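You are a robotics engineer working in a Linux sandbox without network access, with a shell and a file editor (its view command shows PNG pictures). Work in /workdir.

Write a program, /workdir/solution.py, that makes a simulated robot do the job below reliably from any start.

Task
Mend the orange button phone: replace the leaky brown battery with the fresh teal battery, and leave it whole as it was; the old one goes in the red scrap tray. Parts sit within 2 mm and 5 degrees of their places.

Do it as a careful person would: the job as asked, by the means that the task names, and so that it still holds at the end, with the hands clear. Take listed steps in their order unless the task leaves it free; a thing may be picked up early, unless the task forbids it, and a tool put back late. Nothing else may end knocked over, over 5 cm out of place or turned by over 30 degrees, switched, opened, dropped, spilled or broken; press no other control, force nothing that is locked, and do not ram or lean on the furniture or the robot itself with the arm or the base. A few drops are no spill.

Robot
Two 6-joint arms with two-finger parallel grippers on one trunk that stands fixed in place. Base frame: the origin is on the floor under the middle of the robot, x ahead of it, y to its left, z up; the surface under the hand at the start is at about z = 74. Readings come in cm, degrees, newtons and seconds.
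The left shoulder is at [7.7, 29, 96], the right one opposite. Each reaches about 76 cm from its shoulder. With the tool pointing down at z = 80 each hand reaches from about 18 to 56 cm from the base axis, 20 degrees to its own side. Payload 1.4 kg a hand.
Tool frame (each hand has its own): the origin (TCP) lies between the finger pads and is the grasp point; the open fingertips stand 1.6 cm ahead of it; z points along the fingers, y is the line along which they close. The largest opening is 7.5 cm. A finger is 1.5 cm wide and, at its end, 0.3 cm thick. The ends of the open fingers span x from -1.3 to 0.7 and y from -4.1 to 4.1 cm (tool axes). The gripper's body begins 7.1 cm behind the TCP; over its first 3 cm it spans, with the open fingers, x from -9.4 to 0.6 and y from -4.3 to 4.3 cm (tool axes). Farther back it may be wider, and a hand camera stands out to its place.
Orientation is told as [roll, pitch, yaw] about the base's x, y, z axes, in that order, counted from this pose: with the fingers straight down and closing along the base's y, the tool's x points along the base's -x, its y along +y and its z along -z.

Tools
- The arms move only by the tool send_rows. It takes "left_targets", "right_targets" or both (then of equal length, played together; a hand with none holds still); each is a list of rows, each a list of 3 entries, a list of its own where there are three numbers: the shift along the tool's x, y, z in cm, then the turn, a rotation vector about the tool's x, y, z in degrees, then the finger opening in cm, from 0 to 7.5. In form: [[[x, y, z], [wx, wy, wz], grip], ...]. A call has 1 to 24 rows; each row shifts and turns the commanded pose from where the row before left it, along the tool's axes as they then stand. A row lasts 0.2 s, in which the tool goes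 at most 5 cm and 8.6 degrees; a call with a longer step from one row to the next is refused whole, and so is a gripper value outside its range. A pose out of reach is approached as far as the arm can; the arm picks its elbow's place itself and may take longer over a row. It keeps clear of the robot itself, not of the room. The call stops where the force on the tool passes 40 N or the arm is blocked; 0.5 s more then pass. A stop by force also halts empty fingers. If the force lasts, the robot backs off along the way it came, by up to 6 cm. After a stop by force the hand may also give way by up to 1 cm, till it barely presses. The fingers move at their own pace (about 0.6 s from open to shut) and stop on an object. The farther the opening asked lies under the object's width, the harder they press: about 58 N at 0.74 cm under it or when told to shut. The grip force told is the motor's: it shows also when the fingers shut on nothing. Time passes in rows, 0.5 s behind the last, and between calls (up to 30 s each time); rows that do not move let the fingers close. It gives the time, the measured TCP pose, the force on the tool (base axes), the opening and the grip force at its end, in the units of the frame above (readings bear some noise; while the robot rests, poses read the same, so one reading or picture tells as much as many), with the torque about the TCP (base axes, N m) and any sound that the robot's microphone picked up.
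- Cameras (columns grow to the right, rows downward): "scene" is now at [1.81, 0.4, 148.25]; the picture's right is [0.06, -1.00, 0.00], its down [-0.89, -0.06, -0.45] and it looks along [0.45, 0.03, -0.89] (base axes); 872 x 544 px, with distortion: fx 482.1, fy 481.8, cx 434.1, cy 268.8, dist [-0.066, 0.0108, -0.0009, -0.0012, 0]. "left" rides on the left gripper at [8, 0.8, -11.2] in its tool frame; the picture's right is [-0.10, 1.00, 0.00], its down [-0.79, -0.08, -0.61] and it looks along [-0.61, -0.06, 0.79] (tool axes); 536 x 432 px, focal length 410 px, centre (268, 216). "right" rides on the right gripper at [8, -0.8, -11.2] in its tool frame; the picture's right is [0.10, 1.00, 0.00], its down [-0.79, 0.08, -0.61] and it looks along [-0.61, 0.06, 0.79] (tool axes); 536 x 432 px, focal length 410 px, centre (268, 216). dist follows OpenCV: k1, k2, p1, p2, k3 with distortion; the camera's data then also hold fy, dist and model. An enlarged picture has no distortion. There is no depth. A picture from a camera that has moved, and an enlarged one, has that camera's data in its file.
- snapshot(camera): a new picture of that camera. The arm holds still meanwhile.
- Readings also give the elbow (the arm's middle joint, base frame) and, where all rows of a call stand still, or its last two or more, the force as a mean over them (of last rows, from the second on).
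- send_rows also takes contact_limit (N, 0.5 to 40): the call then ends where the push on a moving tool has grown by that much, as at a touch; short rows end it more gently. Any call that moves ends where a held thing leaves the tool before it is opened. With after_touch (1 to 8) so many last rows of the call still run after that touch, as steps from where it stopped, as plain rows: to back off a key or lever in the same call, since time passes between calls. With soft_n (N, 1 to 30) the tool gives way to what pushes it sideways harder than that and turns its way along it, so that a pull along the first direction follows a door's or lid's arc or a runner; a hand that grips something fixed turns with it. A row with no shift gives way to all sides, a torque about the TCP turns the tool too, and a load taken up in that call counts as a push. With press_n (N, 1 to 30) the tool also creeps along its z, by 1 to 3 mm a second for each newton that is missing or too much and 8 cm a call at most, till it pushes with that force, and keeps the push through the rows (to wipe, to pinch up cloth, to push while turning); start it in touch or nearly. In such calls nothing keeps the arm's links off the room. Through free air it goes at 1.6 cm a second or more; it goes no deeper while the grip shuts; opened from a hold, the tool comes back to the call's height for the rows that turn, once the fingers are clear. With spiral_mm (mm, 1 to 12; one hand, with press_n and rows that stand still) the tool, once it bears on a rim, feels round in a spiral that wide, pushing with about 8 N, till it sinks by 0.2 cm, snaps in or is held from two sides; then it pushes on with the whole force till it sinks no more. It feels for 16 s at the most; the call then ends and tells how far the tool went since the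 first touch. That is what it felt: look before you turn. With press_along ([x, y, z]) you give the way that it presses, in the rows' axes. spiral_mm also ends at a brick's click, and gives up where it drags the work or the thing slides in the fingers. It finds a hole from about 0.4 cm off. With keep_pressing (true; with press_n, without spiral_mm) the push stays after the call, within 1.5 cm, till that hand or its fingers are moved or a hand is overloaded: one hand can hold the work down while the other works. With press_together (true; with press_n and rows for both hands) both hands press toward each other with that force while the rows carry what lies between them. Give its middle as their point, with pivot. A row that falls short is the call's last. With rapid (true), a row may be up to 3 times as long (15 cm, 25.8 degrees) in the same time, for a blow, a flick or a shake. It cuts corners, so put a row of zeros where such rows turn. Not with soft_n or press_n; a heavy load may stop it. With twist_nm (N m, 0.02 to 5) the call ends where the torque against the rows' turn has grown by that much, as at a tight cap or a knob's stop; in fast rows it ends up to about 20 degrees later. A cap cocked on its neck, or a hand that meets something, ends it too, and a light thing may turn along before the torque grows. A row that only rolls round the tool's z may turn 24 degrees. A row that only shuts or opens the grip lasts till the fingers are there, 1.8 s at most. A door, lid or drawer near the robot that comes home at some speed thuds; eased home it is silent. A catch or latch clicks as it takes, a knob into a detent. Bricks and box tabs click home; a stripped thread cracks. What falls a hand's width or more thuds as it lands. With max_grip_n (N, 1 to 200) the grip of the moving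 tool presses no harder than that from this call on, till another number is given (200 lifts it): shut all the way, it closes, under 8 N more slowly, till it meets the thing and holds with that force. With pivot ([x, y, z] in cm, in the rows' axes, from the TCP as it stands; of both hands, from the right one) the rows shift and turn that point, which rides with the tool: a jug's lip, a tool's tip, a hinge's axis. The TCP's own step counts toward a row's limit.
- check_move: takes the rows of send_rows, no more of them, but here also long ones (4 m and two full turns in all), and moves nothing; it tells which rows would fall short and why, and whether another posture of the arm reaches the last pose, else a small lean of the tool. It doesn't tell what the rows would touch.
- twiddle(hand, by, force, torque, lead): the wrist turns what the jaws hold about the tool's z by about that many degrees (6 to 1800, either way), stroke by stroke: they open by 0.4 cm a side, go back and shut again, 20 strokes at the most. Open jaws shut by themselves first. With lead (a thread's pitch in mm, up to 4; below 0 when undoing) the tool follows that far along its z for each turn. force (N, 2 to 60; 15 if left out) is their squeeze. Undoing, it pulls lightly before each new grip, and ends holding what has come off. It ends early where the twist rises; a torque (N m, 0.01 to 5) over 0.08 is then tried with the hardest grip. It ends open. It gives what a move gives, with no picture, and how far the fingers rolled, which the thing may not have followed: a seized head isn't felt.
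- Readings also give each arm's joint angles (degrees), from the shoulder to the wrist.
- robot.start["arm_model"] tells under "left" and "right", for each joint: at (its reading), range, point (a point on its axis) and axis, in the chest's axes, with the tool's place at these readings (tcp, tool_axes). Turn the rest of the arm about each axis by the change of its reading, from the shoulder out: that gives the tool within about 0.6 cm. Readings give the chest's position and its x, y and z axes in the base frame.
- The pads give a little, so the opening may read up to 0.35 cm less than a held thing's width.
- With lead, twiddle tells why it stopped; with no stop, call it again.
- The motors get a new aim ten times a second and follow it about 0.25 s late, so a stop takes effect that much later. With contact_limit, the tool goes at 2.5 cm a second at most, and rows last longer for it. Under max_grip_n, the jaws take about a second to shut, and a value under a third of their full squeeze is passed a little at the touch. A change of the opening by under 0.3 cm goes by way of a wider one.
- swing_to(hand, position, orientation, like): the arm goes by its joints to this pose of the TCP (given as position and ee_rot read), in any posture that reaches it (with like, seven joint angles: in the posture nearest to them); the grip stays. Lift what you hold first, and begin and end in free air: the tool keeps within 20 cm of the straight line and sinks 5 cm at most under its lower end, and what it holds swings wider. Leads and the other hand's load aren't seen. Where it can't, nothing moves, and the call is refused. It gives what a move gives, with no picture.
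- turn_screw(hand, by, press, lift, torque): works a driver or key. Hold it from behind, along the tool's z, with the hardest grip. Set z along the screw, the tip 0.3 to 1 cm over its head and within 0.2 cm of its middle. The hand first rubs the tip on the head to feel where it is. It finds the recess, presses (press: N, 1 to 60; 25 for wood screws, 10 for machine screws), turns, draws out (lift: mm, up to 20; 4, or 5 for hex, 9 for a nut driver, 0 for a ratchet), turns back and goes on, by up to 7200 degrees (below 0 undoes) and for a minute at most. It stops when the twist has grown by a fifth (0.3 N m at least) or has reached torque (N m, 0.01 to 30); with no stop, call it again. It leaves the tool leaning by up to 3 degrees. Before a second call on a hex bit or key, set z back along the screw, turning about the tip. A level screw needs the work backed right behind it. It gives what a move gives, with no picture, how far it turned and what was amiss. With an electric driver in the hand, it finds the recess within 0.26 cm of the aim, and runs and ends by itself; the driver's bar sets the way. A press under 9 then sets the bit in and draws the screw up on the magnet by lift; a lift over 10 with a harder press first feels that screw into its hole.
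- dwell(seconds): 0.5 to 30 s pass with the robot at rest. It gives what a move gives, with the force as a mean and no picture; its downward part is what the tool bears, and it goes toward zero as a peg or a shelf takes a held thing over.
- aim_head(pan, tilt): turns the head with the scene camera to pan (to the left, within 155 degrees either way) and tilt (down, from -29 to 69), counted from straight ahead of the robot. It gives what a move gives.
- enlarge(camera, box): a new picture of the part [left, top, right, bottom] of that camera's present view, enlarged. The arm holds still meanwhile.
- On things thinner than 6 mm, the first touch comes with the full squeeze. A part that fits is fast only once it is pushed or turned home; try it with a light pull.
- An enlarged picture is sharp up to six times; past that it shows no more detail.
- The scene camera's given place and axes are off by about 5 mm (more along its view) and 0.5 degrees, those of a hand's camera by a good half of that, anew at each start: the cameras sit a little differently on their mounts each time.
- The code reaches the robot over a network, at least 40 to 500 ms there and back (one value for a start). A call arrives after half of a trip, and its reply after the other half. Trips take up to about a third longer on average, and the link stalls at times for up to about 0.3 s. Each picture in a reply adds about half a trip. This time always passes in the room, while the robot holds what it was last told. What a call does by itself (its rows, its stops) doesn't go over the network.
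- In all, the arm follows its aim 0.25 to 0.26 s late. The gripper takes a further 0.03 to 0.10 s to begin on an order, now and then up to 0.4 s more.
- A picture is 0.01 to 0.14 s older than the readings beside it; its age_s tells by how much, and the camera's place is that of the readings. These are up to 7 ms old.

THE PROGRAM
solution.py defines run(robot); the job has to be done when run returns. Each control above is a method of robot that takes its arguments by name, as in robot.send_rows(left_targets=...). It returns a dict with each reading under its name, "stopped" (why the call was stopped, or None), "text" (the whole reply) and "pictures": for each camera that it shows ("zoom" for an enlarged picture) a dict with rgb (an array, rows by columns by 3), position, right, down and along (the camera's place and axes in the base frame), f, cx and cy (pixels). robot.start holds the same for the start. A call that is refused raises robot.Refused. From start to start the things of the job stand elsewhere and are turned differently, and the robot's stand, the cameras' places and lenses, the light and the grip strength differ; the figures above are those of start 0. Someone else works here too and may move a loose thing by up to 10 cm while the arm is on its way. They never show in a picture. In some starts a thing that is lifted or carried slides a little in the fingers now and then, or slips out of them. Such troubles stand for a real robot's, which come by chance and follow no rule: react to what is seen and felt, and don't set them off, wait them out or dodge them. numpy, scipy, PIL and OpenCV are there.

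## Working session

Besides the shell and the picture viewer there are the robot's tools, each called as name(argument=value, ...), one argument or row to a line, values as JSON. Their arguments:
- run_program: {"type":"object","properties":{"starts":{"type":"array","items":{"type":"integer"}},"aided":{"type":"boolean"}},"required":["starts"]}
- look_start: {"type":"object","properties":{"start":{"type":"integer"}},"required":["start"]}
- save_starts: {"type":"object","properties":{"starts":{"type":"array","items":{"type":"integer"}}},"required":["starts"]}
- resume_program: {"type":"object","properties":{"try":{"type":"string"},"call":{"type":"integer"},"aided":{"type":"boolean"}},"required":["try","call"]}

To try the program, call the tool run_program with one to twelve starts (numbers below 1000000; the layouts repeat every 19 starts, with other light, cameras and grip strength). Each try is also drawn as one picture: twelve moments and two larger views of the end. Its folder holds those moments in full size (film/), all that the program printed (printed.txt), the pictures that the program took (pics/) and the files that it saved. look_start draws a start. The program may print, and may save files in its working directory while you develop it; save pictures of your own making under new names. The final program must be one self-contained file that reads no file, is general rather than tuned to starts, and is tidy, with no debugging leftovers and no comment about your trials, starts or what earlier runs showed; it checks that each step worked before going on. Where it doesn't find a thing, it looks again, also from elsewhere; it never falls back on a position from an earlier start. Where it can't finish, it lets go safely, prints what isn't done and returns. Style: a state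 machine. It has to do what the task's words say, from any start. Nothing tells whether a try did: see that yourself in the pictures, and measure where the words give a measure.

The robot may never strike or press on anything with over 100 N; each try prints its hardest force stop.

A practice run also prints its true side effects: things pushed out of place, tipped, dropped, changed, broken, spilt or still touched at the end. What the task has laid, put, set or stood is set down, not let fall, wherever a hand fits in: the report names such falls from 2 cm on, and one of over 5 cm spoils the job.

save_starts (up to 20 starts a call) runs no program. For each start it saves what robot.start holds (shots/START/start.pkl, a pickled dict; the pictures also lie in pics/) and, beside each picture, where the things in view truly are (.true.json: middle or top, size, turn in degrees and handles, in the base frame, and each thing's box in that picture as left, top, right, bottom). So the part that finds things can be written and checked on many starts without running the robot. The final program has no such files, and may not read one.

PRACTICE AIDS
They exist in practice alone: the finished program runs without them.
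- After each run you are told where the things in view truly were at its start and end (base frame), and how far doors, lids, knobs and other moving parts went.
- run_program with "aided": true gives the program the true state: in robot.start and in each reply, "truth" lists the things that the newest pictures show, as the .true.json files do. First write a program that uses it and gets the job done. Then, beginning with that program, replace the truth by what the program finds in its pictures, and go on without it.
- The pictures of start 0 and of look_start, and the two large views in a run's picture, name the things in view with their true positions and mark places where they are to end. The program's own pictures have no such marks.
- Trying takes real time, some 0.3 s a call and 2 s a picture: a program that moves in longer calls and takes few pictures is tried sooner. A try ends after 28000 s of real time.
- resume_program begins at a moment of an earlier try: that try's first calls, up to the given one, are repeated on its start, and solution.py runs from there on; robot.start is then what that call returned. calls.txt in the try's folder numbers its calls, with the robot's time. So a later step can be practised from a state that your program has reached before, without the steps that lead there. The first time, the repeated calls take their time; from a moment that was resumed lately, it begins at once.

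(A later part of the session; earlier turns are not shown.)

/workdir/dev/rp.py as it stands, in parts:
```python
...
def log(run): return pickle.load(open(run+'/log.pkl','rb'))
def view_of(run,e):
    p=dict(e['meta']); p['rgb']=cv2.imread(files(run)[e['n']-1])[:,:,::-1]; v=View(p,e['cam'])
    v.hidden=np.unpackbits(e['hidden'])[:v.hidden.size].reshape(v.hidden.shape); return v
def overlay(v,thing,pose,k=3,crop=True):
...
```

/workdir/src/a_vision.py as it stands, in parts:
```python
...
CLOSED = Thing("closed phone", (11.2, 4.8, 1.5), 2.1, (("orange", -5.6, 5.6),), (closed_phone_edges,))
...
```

```bash
cd /workdir; cat src/c_task.py
```

```text
# ---------------------------------------------------------------- planning

# How deep the fingertips go beside each part, and how hard they squeeze it.
GRIP_DEPTH = {COVER: 0.45, OLD: 0.3, FRESH: 0.3}
SQUEEZE = {COVER: 25, OLD: 20, FRESH: 20}
# How high a carried part's underside passes above the phone's top, without and with the tray on its way.
OVER_PHONE, OVER_TRAY = 1.2, 2.0


def within(pose, thing, thing_pose, margin):
    """Whether the pose lies over the thing's footprint, grown by this margin."""
    return np.all(abs((inv(thing_pose) @ pose)[:2, 3]) < np.array(thing.size[:2]) / 2 + margin)


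def fingertip_on_head(side, yaw, lean, azimuth):
    """The pose, in the phone's frame, of shut fingers that lean in from one side to hold the head down."""
    leaning = turn(z=azimuth * side) @ turn(y=lean) @ turn(z=(yaw - azimuth) * side)
    return shift(3.0, 0.6 * side) @ leaning @ DOWN @ shift(z=-1.6)


def plan_opening(hands, phone, tray):
    """The hand that lifts the cover, its grip, and the other hand's pose on the head, with most room around them."""
    plans = []
    for lifter in hands:
        holder = lifter.other
        grips = [(pitch, shift(0.7) @ astride(0.65, pitch)) for pitch in (16, 22, 28, 35)]
        grips = [(pitch, grip, lifter.arm.posture(phone @ BACK @ grip, 5)) for pitch, grip in grips
                 if lifter.arm.ease(phone @ BACK @ grip)]
        for yaw, lean, azimuth in product((-45, -30, -15, 0, 15, 30), (42, 48, 55), (30, 45, 65, 85, 100, 115)):
            touch = fingertip_on_head(holder.side, yaw, lean, azimuth)
            if not (grips and 55 < azimuth - yaw < 125 and holder.arm.ease(phone @ touch)):
                continue
            holding, holder_ease = holder.arm.posture(phone @ touch, 0)
            body = holding[holding[:, 3] > 1.2]
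            floor = [TABLE + (4 if within(shift(*ball[:3]), TRAY, tray, ball[3] + 1) else 2) for ball in body]
            headroom = (body[:, 2] - body[:, 3] - floor).min()
            room = 2 * min(headroom, 1) + 0.6 * min(holder.arm.before_leaflet(holding), 5)
            for pitch, grip, (lifting, lifter_ease) in grips:
                between = min(gap(lifting[lifting[:, 3] > 0.95], holding), 3)
                merit = room + between + 1.5 * (holder_ease + lifter_ease) - 0.03 * (lean + abs(pitch - 28))
                if between > 0.3:
                    plans.append((merit, lifter, grip, touch))
    if not plans:
        raise Trouble("the two hands cannot both reach the phone")
    return max(plans, key=lambda plan: plan[0])[1:]


Grasp = namedtuple("Grasp", "ease hand grip")


def grasps_of(hands, part, pose, off_centre=0.0):
    """The grasps that reach a part, the easiest and most upright first."""
    grasps = []
    for way, pitch, hand in product((0, 180), (0, 12, 25), hands):
        grip = shift(off_centre) @ turn(z=way) @ astride(GRIP_DEPTH[part], pitch)
        grasps.append(Grasp(hand.arm.ease(pose @ grip) * (1 - pitch / 250), hand, grip))
    return sorted((grasp for grasp in grasps if grasp.ease), key=lambda grasp: -grasp.ease)


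def way_clear(part, pose, phone, tray):
    """The way, in its own frame, to draw a part beside which the phone or the tray's wall leaves a finger no room."""
    for thing, where, length, margin in ((OPEN, phone, 0.6, 0.2), (TRAY, tray, 2.5, 1.2)):
        beside = [shift(x, side * (part.size[1] / 2 + 0.5)) for x in (-length, 0, length) for side in (1, -1)]
        taken = [point[:3, 3] for point in beside if within(pose @ point, thing, where, margin)
                 and not (thing is TRAY and within(pose @ point, thing, where, -1.8))]
        if taken:
            way = -np.sum(taken, 0) - (0.01, 0, 0)
            return 4 * way / norm(way)
    return None


def easiest_goal(hand, grip, goals):
    """The ease and the goal that suits this grip best; earlier goals are preferred."""
    return max(((hand.arm.ease(goal @ grip) * 0.97 ** i, goal) for i, goal in enumerate(goals)), key=lambda pair: pair[0])


# ---------------------------------------------------------------- the job

State = Enum("State", "PREPARE SURVEY LIFT_COVER FIND_PART DRAW_CLEAR TAKE_PART PUT_ASIDE SCRAP_OLD SEAT_FRESH "
                      "SEAT_COVER FASTEN_COVER INSPECT RECOVER GIVE_UP DONE")
DELIVERY = {OLD: State.SCRAP_OLD, FRESH: State.SEAT_FRESH, COVER: State.SEAT_COVER}
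HOME = {FRESH: BAY, COVER: BACK}
MOST_TROUBLES, MOST_IN_ONE_STATE = 25, 10


class Repair:
    """The job as a state machine. Each state has a method of its name, which gives the next state."""

    def __init__(self, robot):
        self.link = Link(robot)
        self.hands = right, left = Hand(self.link, "right"), Hand(self.link, "left")
        right.pair_with(left)
        left.pair_with(right)
        self.head = Head(self.link, self.hands)
        self.hand = right  # the one at work
        self.overview = self.phone = self.tray = None
        self.to_do = [OLD, FRESH, COVER]  # the parts that have yet to get to their places
        self.closed, self.cover_aside = True, False
        self.part = self.place = self.way = None  # the part to take next, its pose, and the way to draw it clear
        self.blocked = self.drawn = 0  # how often that part could not be gripped, and was drawn clear
        self.troubles, self.failed = Counter(), None

    def step(self, state):
        try:
            return getattr(self, state.name.lower())()
        except Trouble as trouble:
            print(f"  trouble: {trouble}")
            self.troubles[state] += 1
            self.blocked += isinstance(trouble, Blocked)
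            self.failed = state
            hopeless = sum(self.troubles.values()) >= MOST_TROUBLES or self.troubles[state] >= MOST_IN_ONE_STATE
            return State.GIVE_UP if hopeless else State.RECOVER

    # Helpers

    def locate(self, *things, hints=()):
        """The first of these things that is found, and its pose. The head looks round, then the hands do."""
        for hand in self.hands:
            hand.park()
        for pan, tilt in ((0, 62), (25, 58), (-25, 58)):
            self.head.aim(pan, tilt)
            view = self.head.look()
            self.overview = self.overview if pan else view
            for thing in things:
                pose = self.head.find(thing, view, hints)
                if pose is not None:
                    return thing, pose
        for hand, y in product(self.hands, (28, 8)):
            hand.other.park()
            hand.go(shift(38, y * hand.side, TABLE + 14) @ DOWN, within=2)
            view = hand.look()
            for thing in things:
                seen = search(view, thing, (36, y * hand.side, TABLE + thing.top), 20)
                if seen.quality > GOOD:
                    hand.park()
                    return thing, seen.pose
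        raise Trouble(f"the {things[0].name} is nowhere to be seen")

    def goals_for(self, part):
        if part is OLD:
            return [shift(*self.tray[:2, 3], TABLE + 1) @ turn(z=way + yaw) for yaw in (0, -25, 25, -50, 50) for way in (0, 180)]
        return [self.phone @ HOME[part]]

    def resting_place(self, hand, part, grip, shunned=()):
        """A free place that this grip reaches, and from which some hand can take the part on to its goal."""
        points = [point for point in free_places(self.overview, self.phone)
                  if all(apart(shift(*point), other) > 7 for other in shunned)]
        aligned = heading(self.phone) + np.array([0, 30, -30])
        for least, some, yaws in ((0.7, points[:100], aligned), (0.3, points, aligned), (0, points[::5], (0, 45, -45, 90, -90))):
            for point, yaw in product(some, yaws):
                pose = shift(*point) @ shift(z=part.size[2]) @ turn(z=yaw)
                if hand.arm.ease(pose @ grip) > least and self.direct_grasp(part, pose).ease > least:
                    return pose
        return None

    def direct_grasp(self, part, pose, off_centre=0.0):
        """The easiest grasp that takes the part from here to its goal. The tray calls for less precision."""
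        best = Grasp(0, None, None)
        for ease, hand, grip in grasps_of(self.hands, part, pose, off_centre):
            if ease > best.ease:
                at_goal = easiest_goal(hand, grip, self.goals_for(part))[0] ** (0.2 if part is OLD else 1)
                best = max(best, Grasp(min(ease, at_goal), hand, grip), key=lambda grasp: grasp.ease)
        return best

    def choose_grip(self, part, pose, aside):
        """A hand, its grip and the state that follows: straight to the goal, or else by way of a free place."""
        off_centre = (0, -1.2, 1.2)[self.blocked % 3]
        ease, hand, grip = self.direct_grasp(part, pose, off_centre)
        if ease and not aside:
            return hand, grip, DELIVERY[part]
        for _, hand, grip in grasps_of(self.hands, part, pose, off_centre):
            if self.resting_place(hand, part, grip) is not None:
                return hand, grip, State.PUT_ASIDE
        raise Trouble(f"no hand can take the {part.name} to its place")

    def carry(self, goal):
        start = self.hand.pose @ self.hand.hold
        way = [shift(*point) for point in np.linspace(start[:3, 3], goal[:3, 3], 20)]
        room = OVER_TRAY if any(within(point, TRAY, self.tray, 6) for point in way) else OVER_PHONE
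        self.hand.carry(goal, self.phone[2, 3] + room)

    def carry_to_phone(self, spot_on_it):
        """Bring the held part over the phone, also where that has been moved meanwhile."""
        for _ in range(3):
            self.carry(self.phone @ spot_on_it)
            before, self.phone = self.phone, self.hand.track(OPEN, self.phone)
            if apart(before, self.phone) < 1.5:
                return
            if not self.hand.arm.ease(self.phone @ spot_on_it @ inv(self.hand.hold)):
                break
        raise Trouble("the phone has moved out of the hand's reach")

    def cover_error(self):
        """How far the held cover is from its place."""
        self.phone = self.hand.track(OPEN, self.phone)
        return offset(inv(self.phone) @ self.hand.pose @ self.hand.hold, BACK)

    def pull_cover(self):
        """Pull in small steps, each of which undoes the soft arm's drift, and stop before the phone comes along."""
        hand, start, risen = self.hand, self.hand.pose, 0
        for _ in range(6):
            if self.link.catch == "pop" or risen > 1:
                break
            hand.move(shift(z=risen + 0.9) @ start, 0.3)
            risen = hand.pose[2, 3] - start[2, 3]
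        if self.link.catch != "pop" and self.cover_error()[2] < 0.6:
            raise Trouble("the cover does not come off")

    def check_battery(self):
        """Make sure, from close above, that the fresh battery lies flat in its bay."""
        view = self.hand.look()
        self.phone = self.hand.track(OPEN, self.phone, view)
        fresh = follow(view, FRESH, self.phone @ BAY, TRACKED)
        error = offset(inv(self.phone) @ fresh.pose, BAY) if fresh.quality > FAIR else np.full(6, np.inf)
        if np.any(abs(error - (0, 0, -0.15, 0, 0, 0)) > (0.25, 0.25, 0.3, 1.8, 1.8, 4)):
            self.to_do = [FRESH, COVER]
            raise Trouble("the fresh battery does not lie in its bay")

    # States

    def prepare(self):
        for hand in self.hands:
            hand.calibrate()
            hand.park()
        return State.SURVEY

    def survey(self):
        """With both hands out of the way, see how things stand and choose the next step."""
        _, self.tray = self.locate(TRAY)
        for hand in self.hands:
            hand.arm.leaflet = find_leaflet(self.overview)
        if OLD in self.to_do and self.cover_aside and holds_old_battery(self.overview, self.tray):
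            self.to_do.remove(OLD)
        may_be_hidden = self.phone is not None and not self.cover_aside
        look, pose = self.locate(CLOSED, OPEN, COVER) if may_be_hidden else self.locate(CLOSED, OPEN)
        self.closed = look is CLOSED
        self.phone = self.phone if look is COVER else pose
        if not self.to_do:
            return State.INSPECT
        return State.LIFT_COVER if self.closed and FRESH in self.to_do else State.FIND_PART

    def lift_cover(self):
        """One fingertip holds the phone's head down while the other hand pulls the cover off its catch."""
        lifter, grip, touch = plan_opening(self.hands, self.phone, self.tray)
        self.hand, holder, self.cover_aside = lifter, lifter.other, False
        holder.asked_opening, lifter.asked_opening = 5.0, 7.3
        standby = shift(2, 4 * holder.side) @ touch
        held = still(CLOSED, self.phone, holder.hover(CLOSED, self.phone, standby))
        holder.jaws(0, 3, max_grip_n=20)
        self.phone = still(CLOSED, self.phone, lifter.hover(CLOSED, self.phone, BACK @ grip))
        self.phone = lifter.straddle(COVER, CLOSED, self.phone, BACK @ grip)
        lifter.clasp(COVER, self.phone @ BACK, 45)
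        held = holder.track(CLOSED, held)
        holder.way_out = shift(z=HOVER) @ held @ standby
        holder.go(held @ shift(0.5, 0, 1.5) @ touch, 1.0)
        held = holder.align(CLOSED, held, shift(z=0.5) @ touch, (0.3, 0.4, 0.4))
        force = min(14 + 3 * self.troubles[State.LIFT_COVER], 23)
        holder.press(force, held[:3, :3] @ (-0.05, 0.2 * holder.side, -1), 20, keep_pressing=True)
        self.pull_cover()
        for x, y in ((-0.2, 0), (-0.5, 3.5)):
            lifter.go(self.phone @ shift(x, y * lifter.side, 2.3) @ BACK @ inv(lifter.hold), 0.7)
        holder.park()
        self.link.catch = "pop"
        return State.PUT_ASIDE

    def find_part(self):
        """Find the next part; first, though, a cover that lies astray. See whether the fingers fit beside it."""
        part = self.to_do[0] if self.closed or self.cover_aside else COVER
        in_bay = [self.phone @ BAY] if part is OLD and not self.closed else []
        self.part, self.place = self.locate(part, hints=in_bay)
        if within(self.place, OPEN, self.phone, 0) or self.drawn > 3:
            return State.TAKE_PART
        self.way = way_clear(part, self.place, self.phone, self.tray)
        if self.blocked > 2 or self.way is not None and self.drawn % 2:
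            self.way = (6 if self.place[0, 0] * (self.place[0, 3] - 38) < 0 else -6, 0, 0)
        return State.TAKE_PART if self.way is None else State.DRAW_CLEAR

    def draw_clear(self):
        self.blocked, self.drawn = 0, self.drawn + 1
        for _, self.hand, grip in grasps_of(self.hands, self.part, self.place)[:1]:
            self.hand.asked_opening = 5.0
            pose = still(self.part, self.place, self.hand.hover(self.part, self.place, grip))
            self.hand.draw(self.part, pose, grip, self.way)
        return State.SURVEY

    def take_part(self):
        part, pose, aside = self.part, self.place, not self.closed and not self.cover_aside
        for _ in range(3):
            self.hand, grip, following = self.choose_grip(part, pose, aside)
            hand = self.hand
            hand.other.park()
            hand.asked_opening = part.size[1] + 2.5
            if following in (State.SEAT_FRESH, State.SEAT_COVER) and not self.closed:
                self.phone = still(OPEN, self.phone, hand.hover(OPEN, self.phone, HOME[part] @ grip))
                if part is COVER:
                    self.check_battery()
            guess, pose = pose, hand.hover(part, pose, grip)
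            if not has_moved(guess, pose):
                self.cover_aside = self.cover_aside and part is not COVER
                hand.clasp(part, hand.straddle(part, part, pose, grip), SQUEEZE[part])
                self.blocked = self.drawn = 0
                return State.FASTEN_COVER if part is COVER and self.closed else following
        raise Trouble(f"the {part.name} does not stay in one place")

    def put_aside(self):
        hand, part, shunned = self.hand, self.hand.part, []
        while len(shunned) < 4 and (goal := self.resting_place(hand, part, inv(hand.hold), shunned)) is not None:
            self.carry(goal)
            if hand.look().share("table", goal @ shift(z=-part.size[2]), 4.2, 3.2) > 0.85:
                hand.set_down()
                self.cover_aside = self.cover_aside or part is COVER
                return State.SURVEY
            shunned.append(goal)
        raise Trouble(f"there is no free place for the {part.name}")

    def scrap_old(self):
        hand = self.hand
        for _ in range(4):
            ease, goal = easiest_goal(hand, inv(hand.hold), self.goals_for(OLD))
            if not ease:
                break
            self.carry(goal)
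            view, rim = hand.look(), shift(z=TRAY.size[2] - 1) @ goal
            if view.share("red", rim, 4.2, 3.7) > 0.95:
                laid = hand.set_down()
                if not within(hand.track(OLD, laid), OLD, laid, 0):
                    raise Trouble("the old battery has not stayed in the tray")
                self.to_do.remove(OLD)
                return State.SURVEY
            seen = next(spot(view, TRAY, rim[:3, 3], 16, 16, least=0.1), None)
            if seen is None:
                break
            self.tray = seen.pose
        raise Trouble("the tray is no longer where the hand can get at it")

    def seat_fresh(self):
        """The battery goes down till it lies in the bay or the fingertips stand on the bay's walls."""
        self.carry_to_phone(BAY)
        self.phone = self.hand.seat(self.phone, BAY, 0.6, (0.14, 0.12), np.clip(self.hand.grip_depth - 0.17, 0.15, 0.33))
        self.hand.release()
        self.hand.rise(3)
        self.check_battery()
        self.to_do.remove(FRESH)
        return State.SURVEY

    def seat_cover(self):
        """The cover comes down a little short of the phone's head, so that it cannot catch on it."""
        self.carry_to_phone(shift(-1) @ BACK)
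        self.phone = self.hand.seat(self.phone, shift(-0.25) @ BACK, 0.8, (0.22, 0.16), 0.3)
        return State.FASTEN_COVER

    def fasten_cover(self):
        """Slide the cover home. Unless its catch is heard, press it and try it with a light pull."""
        hand = self.hand
        for force in (0, 0, 0, 8, 0, 0, 16):
            if self.link.catch == "snap":
                break
            self.cover_error()
            hand.nudge(self.phone @ shift(z=-0.1) @ BACK @ inv(hand.hold))
            if force:
                hand.press(force, -self.phone[:3, 2])
                hand.lift_off()
                if abs(self.cover_error()[2]) < 0.2:
                    self.link.catch = "snap"
                    hand.lower()
        if self.link.catch != "snap":
            raise Trouble("the cover's catch does not take")
        hand.release()
        hand.rise(3)
        self.to_do.remove(COVER)
        return State.SURVEY

    def inspect(self):
        if not self.closed:
            self.to_do.append(COVER)
            raise Trouble("the phone is not closed")
        if not holds_old_battery(self.overview, self.tray) and not within(self.locate(OLD)[1], TRAY, self.tray, -1):
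            self.to_do.append(OLD)
            raise Trouble("the old battery is not in the tray")
        print("The phone has its fresh battery and is closed; the old battery is in the scrap tray.")
        return State.DONE

    def recover(self):
        """Free the hands. A part that is surely loose goes to a free place; any other is set down where it is."""
        hand = self.hand
        if hand.part and self.failed is State.LIFT_COVER and self.link.catch != "pop":
            hand.lower()
        hand.other.park()
        if hand.part and self.failed in (State.SCRAP_OLD, State.SEAT_FRESH, State.SEAT_COVER) and self.link.catch != "snap":
            return State.PUT_ASIDE
        if hand.part:
            hand.set_down()
        elif hand.pose[2, 3] < TABLE + 7:
            hand.jaws(min(max(hand.opening, hand.asked_opening) + 0.5, 7.5), 3)
        return State.SURVEY if all(each.mount is not None for each in self.hands) else State.PREPARE

    def give_up(self):
        for hand in (self.hand.other, self.hand):
            with suppress(Trouble):
                if hand.part:
                    hand.set_down()
                hand.park()
        print("Not done:", ", ".join(f"the {part.name} is not in its place" for part in self.to_do) or "the last check")
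        return State.DONE


def run(robot):
    repair, state = Repair(robot), State.PREPARE
    while state is not State.DONE:
        print(state.name)
        state = repair.step(state)
```

```bash
cd /workdir; cat dev/dbg.py; echo ------; cat dev/rp.py; echo ------; cat dev/sab.py; echo ------; cat dev/e41.py; echo -----; cat dev/mk.sh dev/sum.py dev/ctx.sh dev/t25.py dev/t43.py
```

```text
# ======== development logging ========
import sys as _sys, pickle as _pickle, time as _time
np.set_printoptions(precision=2, suppress=True, linewidth=200)
_F = open('log.txt', 'w'); _print0 = print
def print(*a, **k):
    _print0(*a, **k, file=_F); _F.flush()
    if not str(a[0]).startswith('   ') and not str(a[0]).isupper(): _print0(*a, **k)
_LOG = []; _N = [0]; _TRUTH = {}
def _who(d=2):
    f = _sys._getframe(d); names = []
    while f and len(names) < 3:
        if not f.f_code.co_name.startswith(('<', '_')): names.append(f.f_code.co_name)
        f = f.f_back
    return '<'.join(names)
def _tr(r):
    for t in r.get('truth', []) or []:
        if 'centre' in t and any(k in t['name'] for k in ('phone', 'battery', 'tray', 'pad')) and 'leaflet' not in t['name']:
            v = (t['centre'], t['yaw'] + 90, t['tilt'], t['foot_top_z'])
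            if _TRUTH.get(t['name']) != v: print('        TRUE', t['name'], *v)
            _TRUTH[t['name']] = v
_act0 = Link.act
def _act(self, control, **a):
    r = _act0(self, control, **a)
    h = 'left' if 'left_targets' in a else 'right' if 'right_targets' in a else None
    if h:
        extra = [l for l in r['text'].split('\n') if not l.startswith(('left_', 'right_', 'chest', 'head', 'clock', 'left joints', 'right joints')) and l.strip()]
        rows = np.array([[*x[0], *x[1]] for x in a[h + '_targets']])
        print('      %s t%.0f %s n%d by' % (h[0].upper(), r['clock'], _who(3), len(rows)), rows.sum(0), '->', r[h + '_position'], r[h + '_ee_rot'], 'F', r[h + '_ft_force'], 'w', r[h + '_width'], (r['stopped'] or '')[:60], [e[:100] for e in extra if 'stopped in row' not in e] or '')
    _tr(r); return r
Link.act = _act
def _picture(self, camera, box=None):
    r = self.robot.snapshot(camera=camera) if box is None else self.robot.enlarge(camera=camera, box=[float(e) for e in box])
    _N[0] += 1; _tr(r); p = r['pictures'][camera if box is None else 'zoom']; _LAST[:] = [p]
    return p
_LAST = []
Link.picture = _picture
_vinit = View.__init__
def _vi(self, picture, pose=None):
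    _vinit(self, picture, pose); self.n = _N[0]; self.meta = {k: v for k, v in picture.items() if k != 'rgb'}
View.__init__ = _vi
def _note(kind, view, thing, guess, s, doubt=None):
    _LOG.append(dict(kind=kind, n=view.n, meta=view.meta, cam=view.pose, hidden=np.packbits(view.hidden), thing=thing.name, guess=guess, pose=s.pose, q=s.quality, doubt=doubt, truth=dict(_TRUTH)))
    print('    #%d %s %s q%.2f' % (view.n, kind, thing.name, s.quality), to_six(s.pose) if s.pose is not None else None, _who(3))
_follow0, _rec0, _off0, _spot0 = follow, recognise, offset, spot
_holds0 = holds_old_battery
def holds_old_battery(view, tray):
    s = _holds0(view, tray); print('    #%d holds_old' % view.n, s); return s
def follow(view, thing, last, doubt):
    s = _follow0(view, thing, last, doubt); _note('follow', view, thing, last, s, doubt); return s
def recognise(view, thing, rough):
    s = _rec0(view, thing, rough); _note('recognise', view, thing, rough, s); return s
def spot(view, thing, *a, **k):
    s = list(islice(_spot0(view, thing, *a, **k), 30)); print('    #%d spot %s' % (view.n, thing.name), [(round(x.quality, 2), to_six(x.pose)[[0, 1, 5]]) for x in s[:4]]); return iter(s)
def offset(a, b):
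    e = _off0(a, b)
    if _sys._getframe(1).f_code.co_name not in ('solve', 'move', 'nudge'): print('   ERR', e, _who())
    return e
_share0 = View.share
def _share(self, colour, *a):
    s = _share0(self, colour, *a); print('    #%d share %s %.2f' % (self.n, colour, s)); return s
View.share = _share
_run0 = run
def run(robot):
    _tr(robot.start)
    try: _run0(robot)
    finally: _pickle.dump(_LOG, open('log.pkl', 'wb')); print('pictures', _N[0])
------
"""replay helpers"""
import json,sys,glob,pickle,os
exec(open('/workdir/src/a_vision.py').read()+open('/workdir/src/b_robot.py').read()+open('/workdir/src/c_task.py').read())
np.set_printoptions(precision=2,suppress=True,linewidth=200)
THINGS={t.name:t for t in (CLOSED,OPEN,COVER,OLD,FRESH,TRAY)}
def files(run): return sorted((f for f in glob.glob(run+'/pics/*.png') if not os.path.basename(f).startswith('000')),key=lambda f:int(os.path.basename(f).split('_')[0]))
def log(run): return pickle.load(open(run+'/log.pkl','rb'))
def view_of(run,e):
    p=dict(e['meta']); p['rgb']=cv2.imread(files(run)[e['n']-1])[:,:,::-1]; v=View(p,e['cam'])
    v.hidden=np.unpackbits(e['hidden'])[:v.hidden.size].reshape(v.hidden.shape); return v
def overlay(v,thing,pose,k=3,crop=True):
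    im=cv2.resize(np.ascontiguousarray((v.rgb*np.where(v.hidden,.6,1)[...,None])[:,:,::-1].astype('u1')),None,fx=k,fy=k,interpolation=cv2.INTER_CUBIC)
    edges=thing.models[0](place(inv(pose),v.pose[:3,3])); found,normals,seen,met=trace(v,edges,pose,2)
    px=v.project(place(pose,edges[:,:3])); ok=met&(abs(((px-found)*normals).sum(1))<1)
    for p,s,o in zip(px,seen,ok): cv2.circle(im,tuple(int(x) for x in (p+.5)*k),1,(0,255,0) if o else (0,0,255) if s else (128,128,128),-1)
    if crop:
        c=(px.min(0)+px.max(0))/2*k; r=max((px.max(0)-px.min(0)).max()/2*k+25,60)
        im=cv2.getRectSubPix(im,(int(2*r),int(2*r)),tuple(map(float,c))); im=cv2.resize(im,(500,500))
    return im
def sheet(ims,cols=3,out='/workdir/v/m.jpg'):
    while len(ims)%cols: ims.append(ims[0]*0)
    cv2.imwrite(out,np.vstack([np.hstack(ims[i:i+cols]) for i in range(0,len(ims),cols)]))
------

# ======== practice: let parts fall on purpose ========
_carry0 = Hand.carry; _FELL = Counter(); _J = []; _RNG = []
_init0 = Repair.__init__
def _init(self, robot):
    _init0(self, robot); _J[:] = [self]; _RNG[:] = [np.random.default_rng(int(abs(sum(robot.start['left_position']) * 1e2 + robot.start['pictures']['scene']['f'] * 1e3)) + SEED)]
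Repair.__init__ = _init
def _fall(hand):
    print('  FALL', hand.part.name); hand.link.robot.send_rows(**{hand.name + '_targets': [[[0, 0, 0], [0, 0, 0], hand.part.size[1] + 0.6]] * 3})
    hand.asked_opening = 2.1; hand.send(np.zeros((2, 6)))
def _carry(self, goal, height):
    rng, J = _RNG[0], _J[0]; key = (self.part.name, _sys._getframe(2).f_code.co_name)
    _FELL[key] += 1
    if _FELL[key] > 1 or rng.random() > SHARE: return _carry0(self, goal, height)
    start = self.pose @ self.hold; length = apart(start, goal)
    d = rng.uniform(0, 6.5) if rng.random() < .8 else rng.uniform(0, length)
    u = np.clip(1 - d / length if key[1] == 'carry_to_phone' else d / length, 0, 1)
    if key[1] == 'scrap_old' and rng.random() < .4:
        out = [v for v in np.linspace(0, 1, 50) if not within(displaced(start, offset(goal, start) * v), TRAY, J.tray, rng.uniform(1.5, 3.5))]; u = out[-1] if out else u
    _carry0(self, displaced(start, offset(goal, start) * u), height); _fall(self)
Hand.carry = _carry
SEED, SHARE = 0, 0.7
------

_DATA = []
_KEY = {OLD.name: 'leaky brown battery', FRESH.name: 'fresh teal battery', COVER.name: 'orange battery cover'}
def _keep(kind, part, view, guess):
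    _DATA.append(dict(kind=kind, thing=part.name, n=view.n, meta=view.meta, cam=view.pose, hidden=np.packbits(view.hidden), guess=guess, truth=dict(_TRUTH)))
def _drop_and_look(J, goal):
    hand, part = J.hand, J.hand.part
    J.carry(goal); last = hand.pose @ hand.hold; grip = inv(hand.hold)
    hand.part = None; hand.jaws(part.size[1] + 0.6, 3); hand.jaws(part.size[1] + 2.5); hand.rise(3)
    _keep('after', part, hand.look(), last)
    hand.park(); J.head.aim(0, 62); view = J.head.look(); _keep('head', part, view, last)
    c, yaw, tilt, (lo, hi) = _TRUTH[_KEY[part.name]]; pose = shift(c[0], c[1], TABLE + part.top) @ turn(z=yaw)
    size = np.array(view.hidden.shape[::-1]); corner = np.clip(view.project(pose[:3, 3]) - size / 12, 0, size * 5 / 6)
    _keep('close', part, J.head.look([*corner, *(corner + size / 6)]), pose)
    for h in (HOVER, 2.5):
        hand.go(shift(z=h) @ pose @ grip, within=1.5); _keep('hand', part, hand.look(), pose)
    hand.park()
def _run0(robot):
    J, state = Repair(robot), State.PREPARE; rng = np.random.default_rng(int(robot.start['pictures']['scene']['f'] * 1e3))
    try:
        while state is not State.SCRAP_OLD: print(state.name); state = J.step(state)
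        g = inv(J.hand.hold); spots = [shift(*(J.phone[:3, 3] * (1 - u) + J.tray[:3, 3] * u)) @ turn(z=heading(J.phone)) for u in np.linspace(0.3, 1, 30)]
        pts = free_places(J.overview, J.tray)
        spots = [s for s in spots if not within(s, TRAY, J.tray, 2.5)][-1:] if rng.random() < .6 else [shift(*p) @ turn(z=heading(J.phone)) for p in pts[rng.permutation(len(pts))[:80]]]
        _drop_and_look(J, next(s for s in spots if J.hand.arm.ease(s @ g) > .2)); J.to_do.remove(OLD)
        for part in (FRESH, COVER):
            state = State.FIND_PART
            while state is not DELIVERY[part]:
                print(state.name); state = J.step(state)
                if state is State.DONE: return
            side = -1 if part is FRESH else rng.choice([-1, 1])
            _drop_and_look(J, J.phone @ shift(rng.uniform(-2.5, 1.5), side * rng.uniform(0.5, 4.0)) @ turn(z=rng.normal(0, 8)) @ HOME[part]); J.to_do.remove(part)
            J.check_battery = lambda: None; _h = J.hands[0].__class__.hover
            J.hands[0].__class__.hover = lambda self, thing, guess, s: guess if thing is OPEN else _h(self, thing, guess, s)
    except (Trouble, StopIteration) as t: print(' T', t)
    finally: _pickle.dump(_DATA, open('data.pkl', 'wb'))
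MOST_TROUBLES = 3
-----
#!/bin/bash
cd /workdir; cat src/a_vision.py src/b_robot.py src/c_task.py "$@" > solution.py; python3 -m py_compile solution.py && wc -l solution.py
import sys,re,glob,numpy as np
runs=sorted(sum((glob.glob('/workdir/runs/%s*'%a) for a in sys.argv[1:]),[]),key=lambda r:(r.split('/')[-1][:3],int(r.split('start')[1])))
AB=dict(PREPARE='P',SURVEY='s',LIFT_COVER='LIFT',FIND_PART='s',DRAW_CLEAR='DRAW',TAKE_PART='take',PUT_ASIDE='aside',SCRAP_OLD='SCRAP',SEAT_FRESH='FRESH',SEAT_COVER='COVER',FASTEN_COVER='FAST',INSPECT='I',RECOVER='REC',GIVE_UP='GIVEUP')
for r in runs:
    out=[];cur=None;T={};chk=[];fm=0;ph=[]
    for l in open(r+'/log.txt'):
        l=l.rstrip()
        if l in AB: cur=[AB[l],0,'']; out.append(cur)
        elif ' nudge<' in l or '<nudge<' in l: cur[1]+=1
        if 'heard' in l: cur[2]+='('+','.join(re.findall(r"heard: ([^']*)",l))+')'
        if 'leant' in l: cur[2]+='{LEANT}'
        if 'out of reach' in l and 'trouble' not in l: cur[2]+='{REACH}'
        if 'lift_off<seat' in l and not cur[2].endswith('^'): cur[2]+='^'
        if l.startswith('  trouble'): cur[2]+='[!'+l[11:60]+']'
        m=re.match(r'\s+TRUE (.*?) \[(.*?)\] (\S+) (\S+)',l)
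        if m:
            T[m[1]]=(np.array(eval(m[2])),float(m[3]),float(m[4]))
            if m[1]=='orange button phone': ph.append(T[m[1]][0])
        m=re.search(r' F \[(.*?)\]',l)
        if m: fm=max(fm,np.linalg.norm(eval(m[1])))
        if 'ERR' in l and 'check_battery' in l: chk.append(np.array(l.split('[')[1].split(']')[0].split(),float))
    s=int(r.split('start')[1])
    print('%s L%d:'%(r.split('/')[-1],s%19),' '.join(a+(str(n) if n else '')+x for a,n,x in out if a not in 'Ps' or x),'| F%.0f'%fm,'ph%.1f'%np.linalg.norm(ph[-1]-ph[0]) if ph else '')
#!/bin/bash
# run pattern before after [nth]
grep -v has_moved /workdir/runs/$1/log.txt | sed -E 's/by \[[^]]*\] //; s/  +/ /g' | cut -c1-170 > /tmp/l
n=$(grep -n -E "$2" /tmp/l | sed -n "${5:-1}p" | cut -d: -f1); sed -n "$((n-$3)),$((n+$4))p" /tmp/l
exec(open('/workdir/dev/rp.py').read())
ims=[]
for a in sys.argv[1:]:
    r,n,*k=a.split(':'); run=glob.glob('/workdir/runs/'+r)[0]
    es=[e for e in log(run) if e['n']==int(n)]
    if not es: ims.append(cv2.resize(cv2.imread(files(run)[int(n)-1]),(500,500))); continue
    e=es[int(k[0]) if k else 0]; v=view_of(run,e); im=overlay(v,THINGS[e['thing']],e['pose'])
    cv2.putText(im,'%s %s q%.2f'%(a,e['thing'],e['q']),(4,14),0,.5,(0,255,255),1); ims.append(im)
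sheet(ims,3)
exec(open('/workdir/dev/rp.py').read())
ims=[]
for a in sys.argv[1:]:
    r,n=a.split(':'); run='/workdir/runs/'+r
    e=[e for e in log(run) if e['n']==int(n)][-1]; v=view_of(run,e); th=THINGS[e['thing']]
    px=v.project(corners_of(th,e['pose'])); c=(px.min(0)+px.max(0))/2; r=max((px.max(0)-px.min(0)).max()/2+10,30)
    ims.append(cv2.resize(cv2.getRectSubPix(np.ascontiguousarray(v.rgb[:,:,::-1]).astype('u1'),(int(2*r),int(2*r)),tuple(map(float,c))),(500,500),interpolation=cv2.INTER_CUBIC))
    ims.append(overlay(v,th,e['pose']))
sheet(ims,4 if len(ims)>2 else 2)
```

```bash
cd /workdir; grep -v has_moved runs/038_start113/log.txt | sed -E 's/by \[[^]]*\] //; s/  +/ /g' | cut -c1-190 | head -120
```

```text
 TRUE orange button phone [41.6, -17.7, 75.3] -7.0 0 [74.6, 76.1]
 TRUE fresh teal battery [41.4, -25.3, 75.6] -17.0 0 [75.3, 75.8]
 TRUE orange battery cover [39.8, -17.5, 75.7] -7.0 0 [75.3, 76.1]
 TRUE red scrap tray [35.8, 15.9, 75.5] 18.0 0 [74.0, 77.0]
 TRUE blue repair pad [40.4, -18.5, 74.6] -17.0 0 [74.0, 75.3]
PREPARE
 R t1 move<go<calibrate n3 -> [24.22, -34.09, 97.04] [0.0, -0.4, -19.7] F [1.4, -0.6, 1.8] w 7.49 
 R t2 jaws<calibrate<prepare n2 -> [24.21, -34.1, 97.04] [-0.1, -0.4, -19.7] F [0.2, -0.1, -0.2] w 7.49 
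 L t5 move<go<calibrate n9 -> [24.0, 34.06, 97.14] [0.0, -0.3, 19.8] F [0.7, 0.3, -0.2] w 7.49 
 L t6 jaws<calibrate<prepare n2 -> [24.0, 34.07, 97.14] [0.0, -0.3, 19.9] F [-2.2, -0.3, -0.7] w 7.49 
SURVEY
 #3 spot scrap tray [(0.82, array([37. , 16.25, 15. ]))]
 #4 spot closed phone [(0.92, array([ 42., -18., -5.])), (0.81, array([ 64.5, -20.5, -15. ])), (0.55, array([ 66.75, 0.5 , -30. ]))]
 #5 recognise closed phone q0.78 [ 43.09 -18.39 74.94 0.08 0.78 -6.84] find<locate<survey
 #5 share orange 0.95
LIFT_COVER
 L t19 move<go<hover n22 -> [48.26, -12.74, 82.18] [-55.3, 4.5, 6.6] F [-6.2, 2.2, 1.4] w 5.02 
 #6 follow closed phone q0.99 [ 41.38 -18.26 77.03 -2.32 -2.29 -7.02] seek<hover<lift_cover
 L t23 jaws<lift_cover<step n3 -> [47.98, -12.98, 82.06] [-55.4, 5.0, 6.1] F [-1.7, 1.1, 1.1] w 0.03 
 R t26 move<go<hover n12 -> [40.75, -17.99, 82.18] [0.5, -34.6, -7.4] F [-2.5, -1.2, 1.3] w 7.49 
 #7 follow closed phone q0.97 [ 41.8 -18.22 75.65 -2.88 1.69 -5.38] seek<hover<lift_cover
 R t29 move<nudge<align n9 -> [40.48, -17.93, 77.6] [-3.9, -33.3, -3.4] F [-0.6, 0.0, 0.3] w 5.8 
 #8 follow closed phone q0.96 [ 41.93 -17.97 75.67 -3.01 1.43 -5.34] track<align<straddle
 ERR [ 0.08 -0.2 -0.19 -0.18 0.36 -0.24] align<straddle<lift_cover
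 R t30 move<nudge<align n3 -> [40.45, -17.78, 77.64] [-3.8, -33.9, -3.0] F [0.1, 0.1, 0.1] w 5.8 
 #9 follow closed phone q0.96 [ 41.92 -17.97 75.72 -3.05 1.4 -5.29] track<align<straddle
 ERR [ 0.04 -0.05 -0.19 -0.04 -0.23 0.14] align<straddle<lift_cover
 R t32 move<nudge<align n4 -> [40.42, -17.77, 76.81] [-3.8, -33.8, -3.0] F [1.3, -0.3, 0.3] w 5.8 
 #10 follow closed phone q0.94 [ 41.97 -17.97 75.68 -3.03 1.43 -5.38] track<align<straddle
 ERR [-0.02 -0.01 0.12 -0.07 -0.16 0.22] align<straddle<lift_cover
 R t34 move<nudge<align n3 -> [40.35, -17.76, 76.7] [-3.9, -33.6, -3.0] F [0.0, -0.4, 0.6] w 5.8 
 #11 follow closed phone q0.94 [ 41.95 -17.93 75.67 -3.03 1.49 -5.43] track<align<straddle
 ERR [-0.06 -0.04 0.01 -0.16 -0.02 0.23] align<straddle<lift_cover
 R t35 relax<straddle<lift_cover n1 -> [40.39, -17.77, 76.71] [-3.9, -33.7, -3.0] F [-2.2, -0.9, 0.7] w 5.8 
 R t37 jaws<clasp<lift_cover n6 -> [40.43, -17.82, 76.71] [-3.9, -33.7, -3.1] F [-0.5, 0.3, -0.8] w 4.71 
 TRUE orange button phone [41.6, -17.7, 75.3] -6.0 0 [74.6, 76.1]
 TRUE orange battery cover [39.8, -17.5, 75.7] -6.0 0 [75.3, 76.1]
 #12 follow cover q0.77 [ 40.21 -17.86 75.72 -3.12 1.21 -5.45] look<clasp<lift_cover
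 #13 follow closed phone q0.99 [ 41.22 -18.45 77.06 -2.44 -2.27 -7.19] track<lift_cover<step
 L t39 move<go<lift_cover n6 -> [44.73, -16.82, 79.86] [-57.7, 2.0, 5.6] F [1.3, -1.6, 0.0] w 0.03 
 TRUE orange battery cover [39.9, -17.5, 75.7] -6.0 0 [75.3, 76.1]
 L t41 move<nudge<align n5 -> [44.21, -16.91, 78.66] [-57.7, 2.0, 5.4] F [1.3, -0.4, 1.0] w 0.03 
 #14 follow closed phone q0.70 [ 41.02 -18.5 77.03 -2.52 -2.23 -7.01] track<align<lift_cover
 #14 follow closed phone q0.70 [ 41.03 -18.53 77.01 -2.77 -2.31 -6.93] seek<track<align
 #14 spot closed phone []
 trouble: the left hand does not see the closed phone
RECOVER
 R t43 move<lower<recover n2 -> [40.5, -17.74, 76.7] [-3.7, -34.0, -3.1] F [-1.4, -0.9, 5.3] w 4.71 
 TRUE orange button phone [41.8, -17.7, 75.3] -6.0 0 [74.6, 76.1]
 TRUE orange battery cover [40.0, -17.5, 75.7] -6.0 0 [75.3, 76.1]
 R t44 move<lower<recover n2 -> [40.85, -17.69, 76.69] [-3.6, -34.8, -3.3] F [-3.0, 0.1, 6.3] w 4.71 
 TRUE orange button phone [42.1, -17.6, 75.3] -6.0 0 [74.6, 76.1]
 TRUE orange battery cover [40.3, -17.4, 75.7] -6.0 0 [75.3, 76.1]
 R t45 move<lower<recover n3 -> [40.87, -17.73, 76.73] [-3.7, -34.6, -3.2] F [-1.0, -0.2, 1.0] w 4.71 
 L t46 move<lift_off<park n4 -> [44.16, -16.77, 79.21] [-57.6, 2.1, 5.5] F [4.0, -2.8, -1.1] w 0.03 
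 L t48 move<lift_off<park n3 -> [44.14, -16.83, 80.24] [-57.6, 2.0, 5.5] F [0.6, -1.0, -0.8] w 0.03 
 L t50 move<go<park n6 -> [46.43, -13.15, 82.67] [-57.1, 2.5, 5.7] F [-0.6, -0.6, -0.4] w 0.03 
 L t53 move<go<park n16 -> [24.51, 34.19, 96.57] [-1.0, 0.2, 20.0] F [-0.4, -0.7, -1.5] w 0.03 
 R t55 move<lower<set_down n3 -> [40.94, -17.68, 76.67] [-3.5, -35.0, -3.3] F [-2.4, -0.9, 7.1] w 4.71 
 TRUE orange button phone [42.2, -17.6, 75.3] -6.0 0 [74.6, 76.1]
 TRUE orange battery cover [40.4, -17.4, 75.7] -6.0 0 [75.3, 76.1]
 R t56 move<lower<set_down n2 -> [40.97, -17.69, 76.71] [-3.5, -35.0, -3.3] F [0.0, -0.7, 1.5] w 4.71 
 R t57 jaws<release<set_down n4 -> [40.89, -17.74, 76.54] [-3.5, -34.7, -3.3] F [-0.6, -1.1, 1.0] w 5.79 
 R t59 move<go<rise n6 -> [40.61, -17.83, 80.97] [-4.0, -33.8, -3.0] F [-0.1, -0.6, -0.7] w 5.79 
SURVEY
 R t60 move<go<rise n2 -> [40.58, -17.87, 82.47] [-4.1, -33.7, -2.9] F [-0.4, 0.0, -1.2] w 5.79 
 R t62 move<go<park n8 -> [23.78, -33.89, 96.85] [0.4, 0.1, -20.5] F [-0.3, 0.9, -1.3] w 5.79 
 #15 spot scrap tray [(0.81, array([37. , 16.25, 15. ]))]
 #16 spot closed phone [(0.91, array([ 42.5 , -17.75, -5. ])), (0.81, array([ 64.5, -20.5, -15. ])), (0.55, array([ 66.75, 0.5 , -30. ]))]
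 #17 recognise closed phone q0.79 [ 43.71 -18.27 74.96 0.12 0.79 -6.75] find<locate<survey
 #17 share orange 0.95
LIFT_COVER
 L t74 move<go<hover n22 -> [48.72, -12.56, 81.99] [-54.9, 3.8, 6.3] F [-3.9, 2.8, 1.4] w 4.99 
 #18 follow closed phone q0.99 [ 41.72 -18.3 77.04 -2.27 -2.19 -7.01] seek<hover<lift_cover
 L t78 jaws<lift_cover<step n3 -> [48.61, -12.58, 81.86] [-55.0, 4.5, 6.2] F [-1.3, 1.3, 0.7] w 0.0 
 R t81 move<go<hover n12 -> [41.23, -17.88, 82.06] [0.1, -34.5, -6.3] F [-0.5, -1.5, 1.1] w 7.29 
 #19 follow closed phone q0.97 [ 42.45 -18.07 75.65 -2.86 1.62 -5.3 ] seek<hover<lift_cover
 R t84 move<nudge<align n9 -> [41.23, -17.91, 77.58] [-4.1, -33.5, -3.1] F [-0.7, -0.8, -0.2] w 5.8 
 #20 follow closed phone q0.96 [ 42.51 -17.84 75.67 -2.93 1.5 -5.24] track<align<straddle
 ERR [ 0.26 -0.29 -0.21 -0.42 0.08 -0.17] align<straddle<lift_cover
 R t85 move<nudge<align n3 -> [41.11, -17.52, 77.65] [-3.8, -33.6, -3.2] F [1.5, -0.2, -0.1] w 5.8 
 #21 follow closed phone q0.96 [ 42.54 -17.83 75.74 -2.89 1.42 -5.21] track<align<straddle
 ERR [ 0.07 0.08 -0.19 -0.21 0.07 -0.13] align<straddle<lift_cover
 R t87 move<nudge<align n4 -> [41.19, -17.62, 76.98] [-3.3, -34.1, -3.4] F [-0.1, 0.7, -0.5] w 5.8 
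 #22 follow closed phone q0.94 [ 42.62 -17.99 75.7 -2.97 1.45 -5.53] track<align<straddle
 ERR [ 0.08 0.16 0.28 0.3 -0.46 0.25] align<straddle<lift_cover
 R t88 move<nudge<align n3 -> [41.04, -17.71, 76.63] [-3.8, -33.7, -3.3] F [-1.0, -0.2, 1.1] w 5.8 
 #23 follow closed phone q0.92 [ 42.63 -17.92 75.67 -2.97 1.45 -5.48] track<align<straddle
 ERR [-0.05 0.01 -0.06 -0.13 -0.07 0.03] align<straddle<lift_cover
 R t89 relax<straddle<lift_cover n1 -> [41.04, -17.71, 76.63] [-3.8, -33.7, -3.3] F [-0.4, -0.4, 1.0] w 5.8 
 R t92 jaws<clasp<lift_cover n6 -> [41.01, -17.68, 76.63] [-3.9, -33.6, -3.2] F [-0.2, -0.9, -0.1] w 4.73 
 #24 follow cover q0.79 [ 40.83 -17.73 75.75 -3.23 1.02 -5.55] look<clasp<lift_cover
 #25 follow closed phone q0.99 [ 41.8 -18.29 77.05 -2.45 -2.17 -7.14] track<lift_cover<step
 L t94 move<go<lift_cover n6 -> [45.39, -16.63, 79.79] [-57.8, 2.0, 5.7] F [2.0, -1.9, -0.6] w 0.0 
 TRUE orange battery cover [40.5, -17.4, 75.7] -6.0 0 [75.3, 76.1]
 L t96 move<nudge<align n5 -> [44.75, -16.68, 78.56] [-57.5, 2.1, 5.6] F [-0.2, 0.0, 0.1] w 0.0 
 #26 follow closed phone q0.65 [ 41.69 -18.34 77.03 -2.44 -2.11 -6.99] track<align<lift_cover
 #26 follow closed phone q0.65 [ 41.71 -18.36 77.01 -2.58 -2.15 -6.95] seek<track<align
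 #26 spot closed phone []
 trouble: the left hand does not see the closed phone
RECOVER
 R t98 move<lower<recover n2 -> [41.12, -17.67, 76.6] [-3.7, -33.8, -3.3] F [-0.8, 0.2, 5.9] w 4.73 
 TRUE orange button phone [42.4, -17.5, 75.3] -6.0 0 [74.6, 76.1]
 TRUE orange battery cover [40.6, -17.3, 75.7] -6.0 0 [75.3, 76.1]
 R t98 move<lower<recover n2 -> [41.43, -17.56, 76.57] [-3.5, -34.7, -3.5] F [-1.5, 0.0, 6.5] w 4.73 
 TRUE orange button phone [42.7, -17.5, 75.3] -7.0 0 [74.6, 76.1]
 TRUE orange battery cover [40.9, -17.3, 75.7] -7.0 0 [75.3, 76.1]
 R t100 move<lower<recover n3 -> [41.43, -17.57, 76.65] [-3.6, -34.4, -3.4] F [0.5, 0.8, 0.2] w 4.73 
 TRUE orange button phone [42.7, -17.5, 75.3] -6.0 0 [74.6, 76.1]
 L t101 move<lift_off<park n4 -> [44.61, -16.7, 79.11] [-57.2, 2.5, 5.5] F [1.4, -0.1, -0.2] w 0.0 
 L t102 move<lift_off<park n3 -> [44.73, -16.73, 80.05] [-57.3, 2.3, 5.6] F [1.6, -0.6, -0.3] w 0.0 
 TRUE orange button phone [42.7, -17.5, 75.3] -7.0 0 [74.6, 76.1]
 L t104 move<go<park n6 -> [47.12, -13.02, 82.96] [-57.3, 2.4, 5.8] F [2.5, -1.3, -1.1] w 0.0 
 L t108 move<go<park n16 -> [24.7, 34.31, 96.99] [-0.7, -0.4, 19.6] F [-1.3, 0.0, 0.0] w 0.0 
 R t109 move<lower<set_down n3 -> [41.51, -17.58, 76.56] [-3.5, -34.6, -3.5] F [-1.7, 0.9, 5.4] w 4.73 
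 TRUE orange button phone [42.8, -17.4, 75.3] -6.0 0 [74.6, 76.1]
 TRUE orange battery cover [41.0, -17.2, 75.7] -6.0 0 [75.3, 76.1]
 R t110 move<lower<set_down n2 -> [41.93, -17.5, 76.5] [-3.3, -35.6, -3.5] F [-3.3, -0.6, 8.0] w 4.73 
 TRUE orange button phone [43.2, -17.3, 75.3] -6.0 0 [74.6, 76.1]
 TRUE orange battery cover [41.4, -17.1, 75.7] -6.0 0 [75.3, 76.1]
```

```bash
cd /workdir; python3 dev/t25.py 038_start113:13 038_start113:14 038_start113:26 038_start113:5 038_start113:11 038_start113:12; python3 - <<'E'
exec(open('/workdir/dev/rp.py').read())
run='/workdir/runs/038_start113'
e=[e for e in log(run) if e['n']==14][0]; v=view_of(run,e)
cv2.imwrite('/workdir/v/a.jpg',overlay(v,CLOSED,e['pose'],2,False))
E
```

```text
(no output)
```

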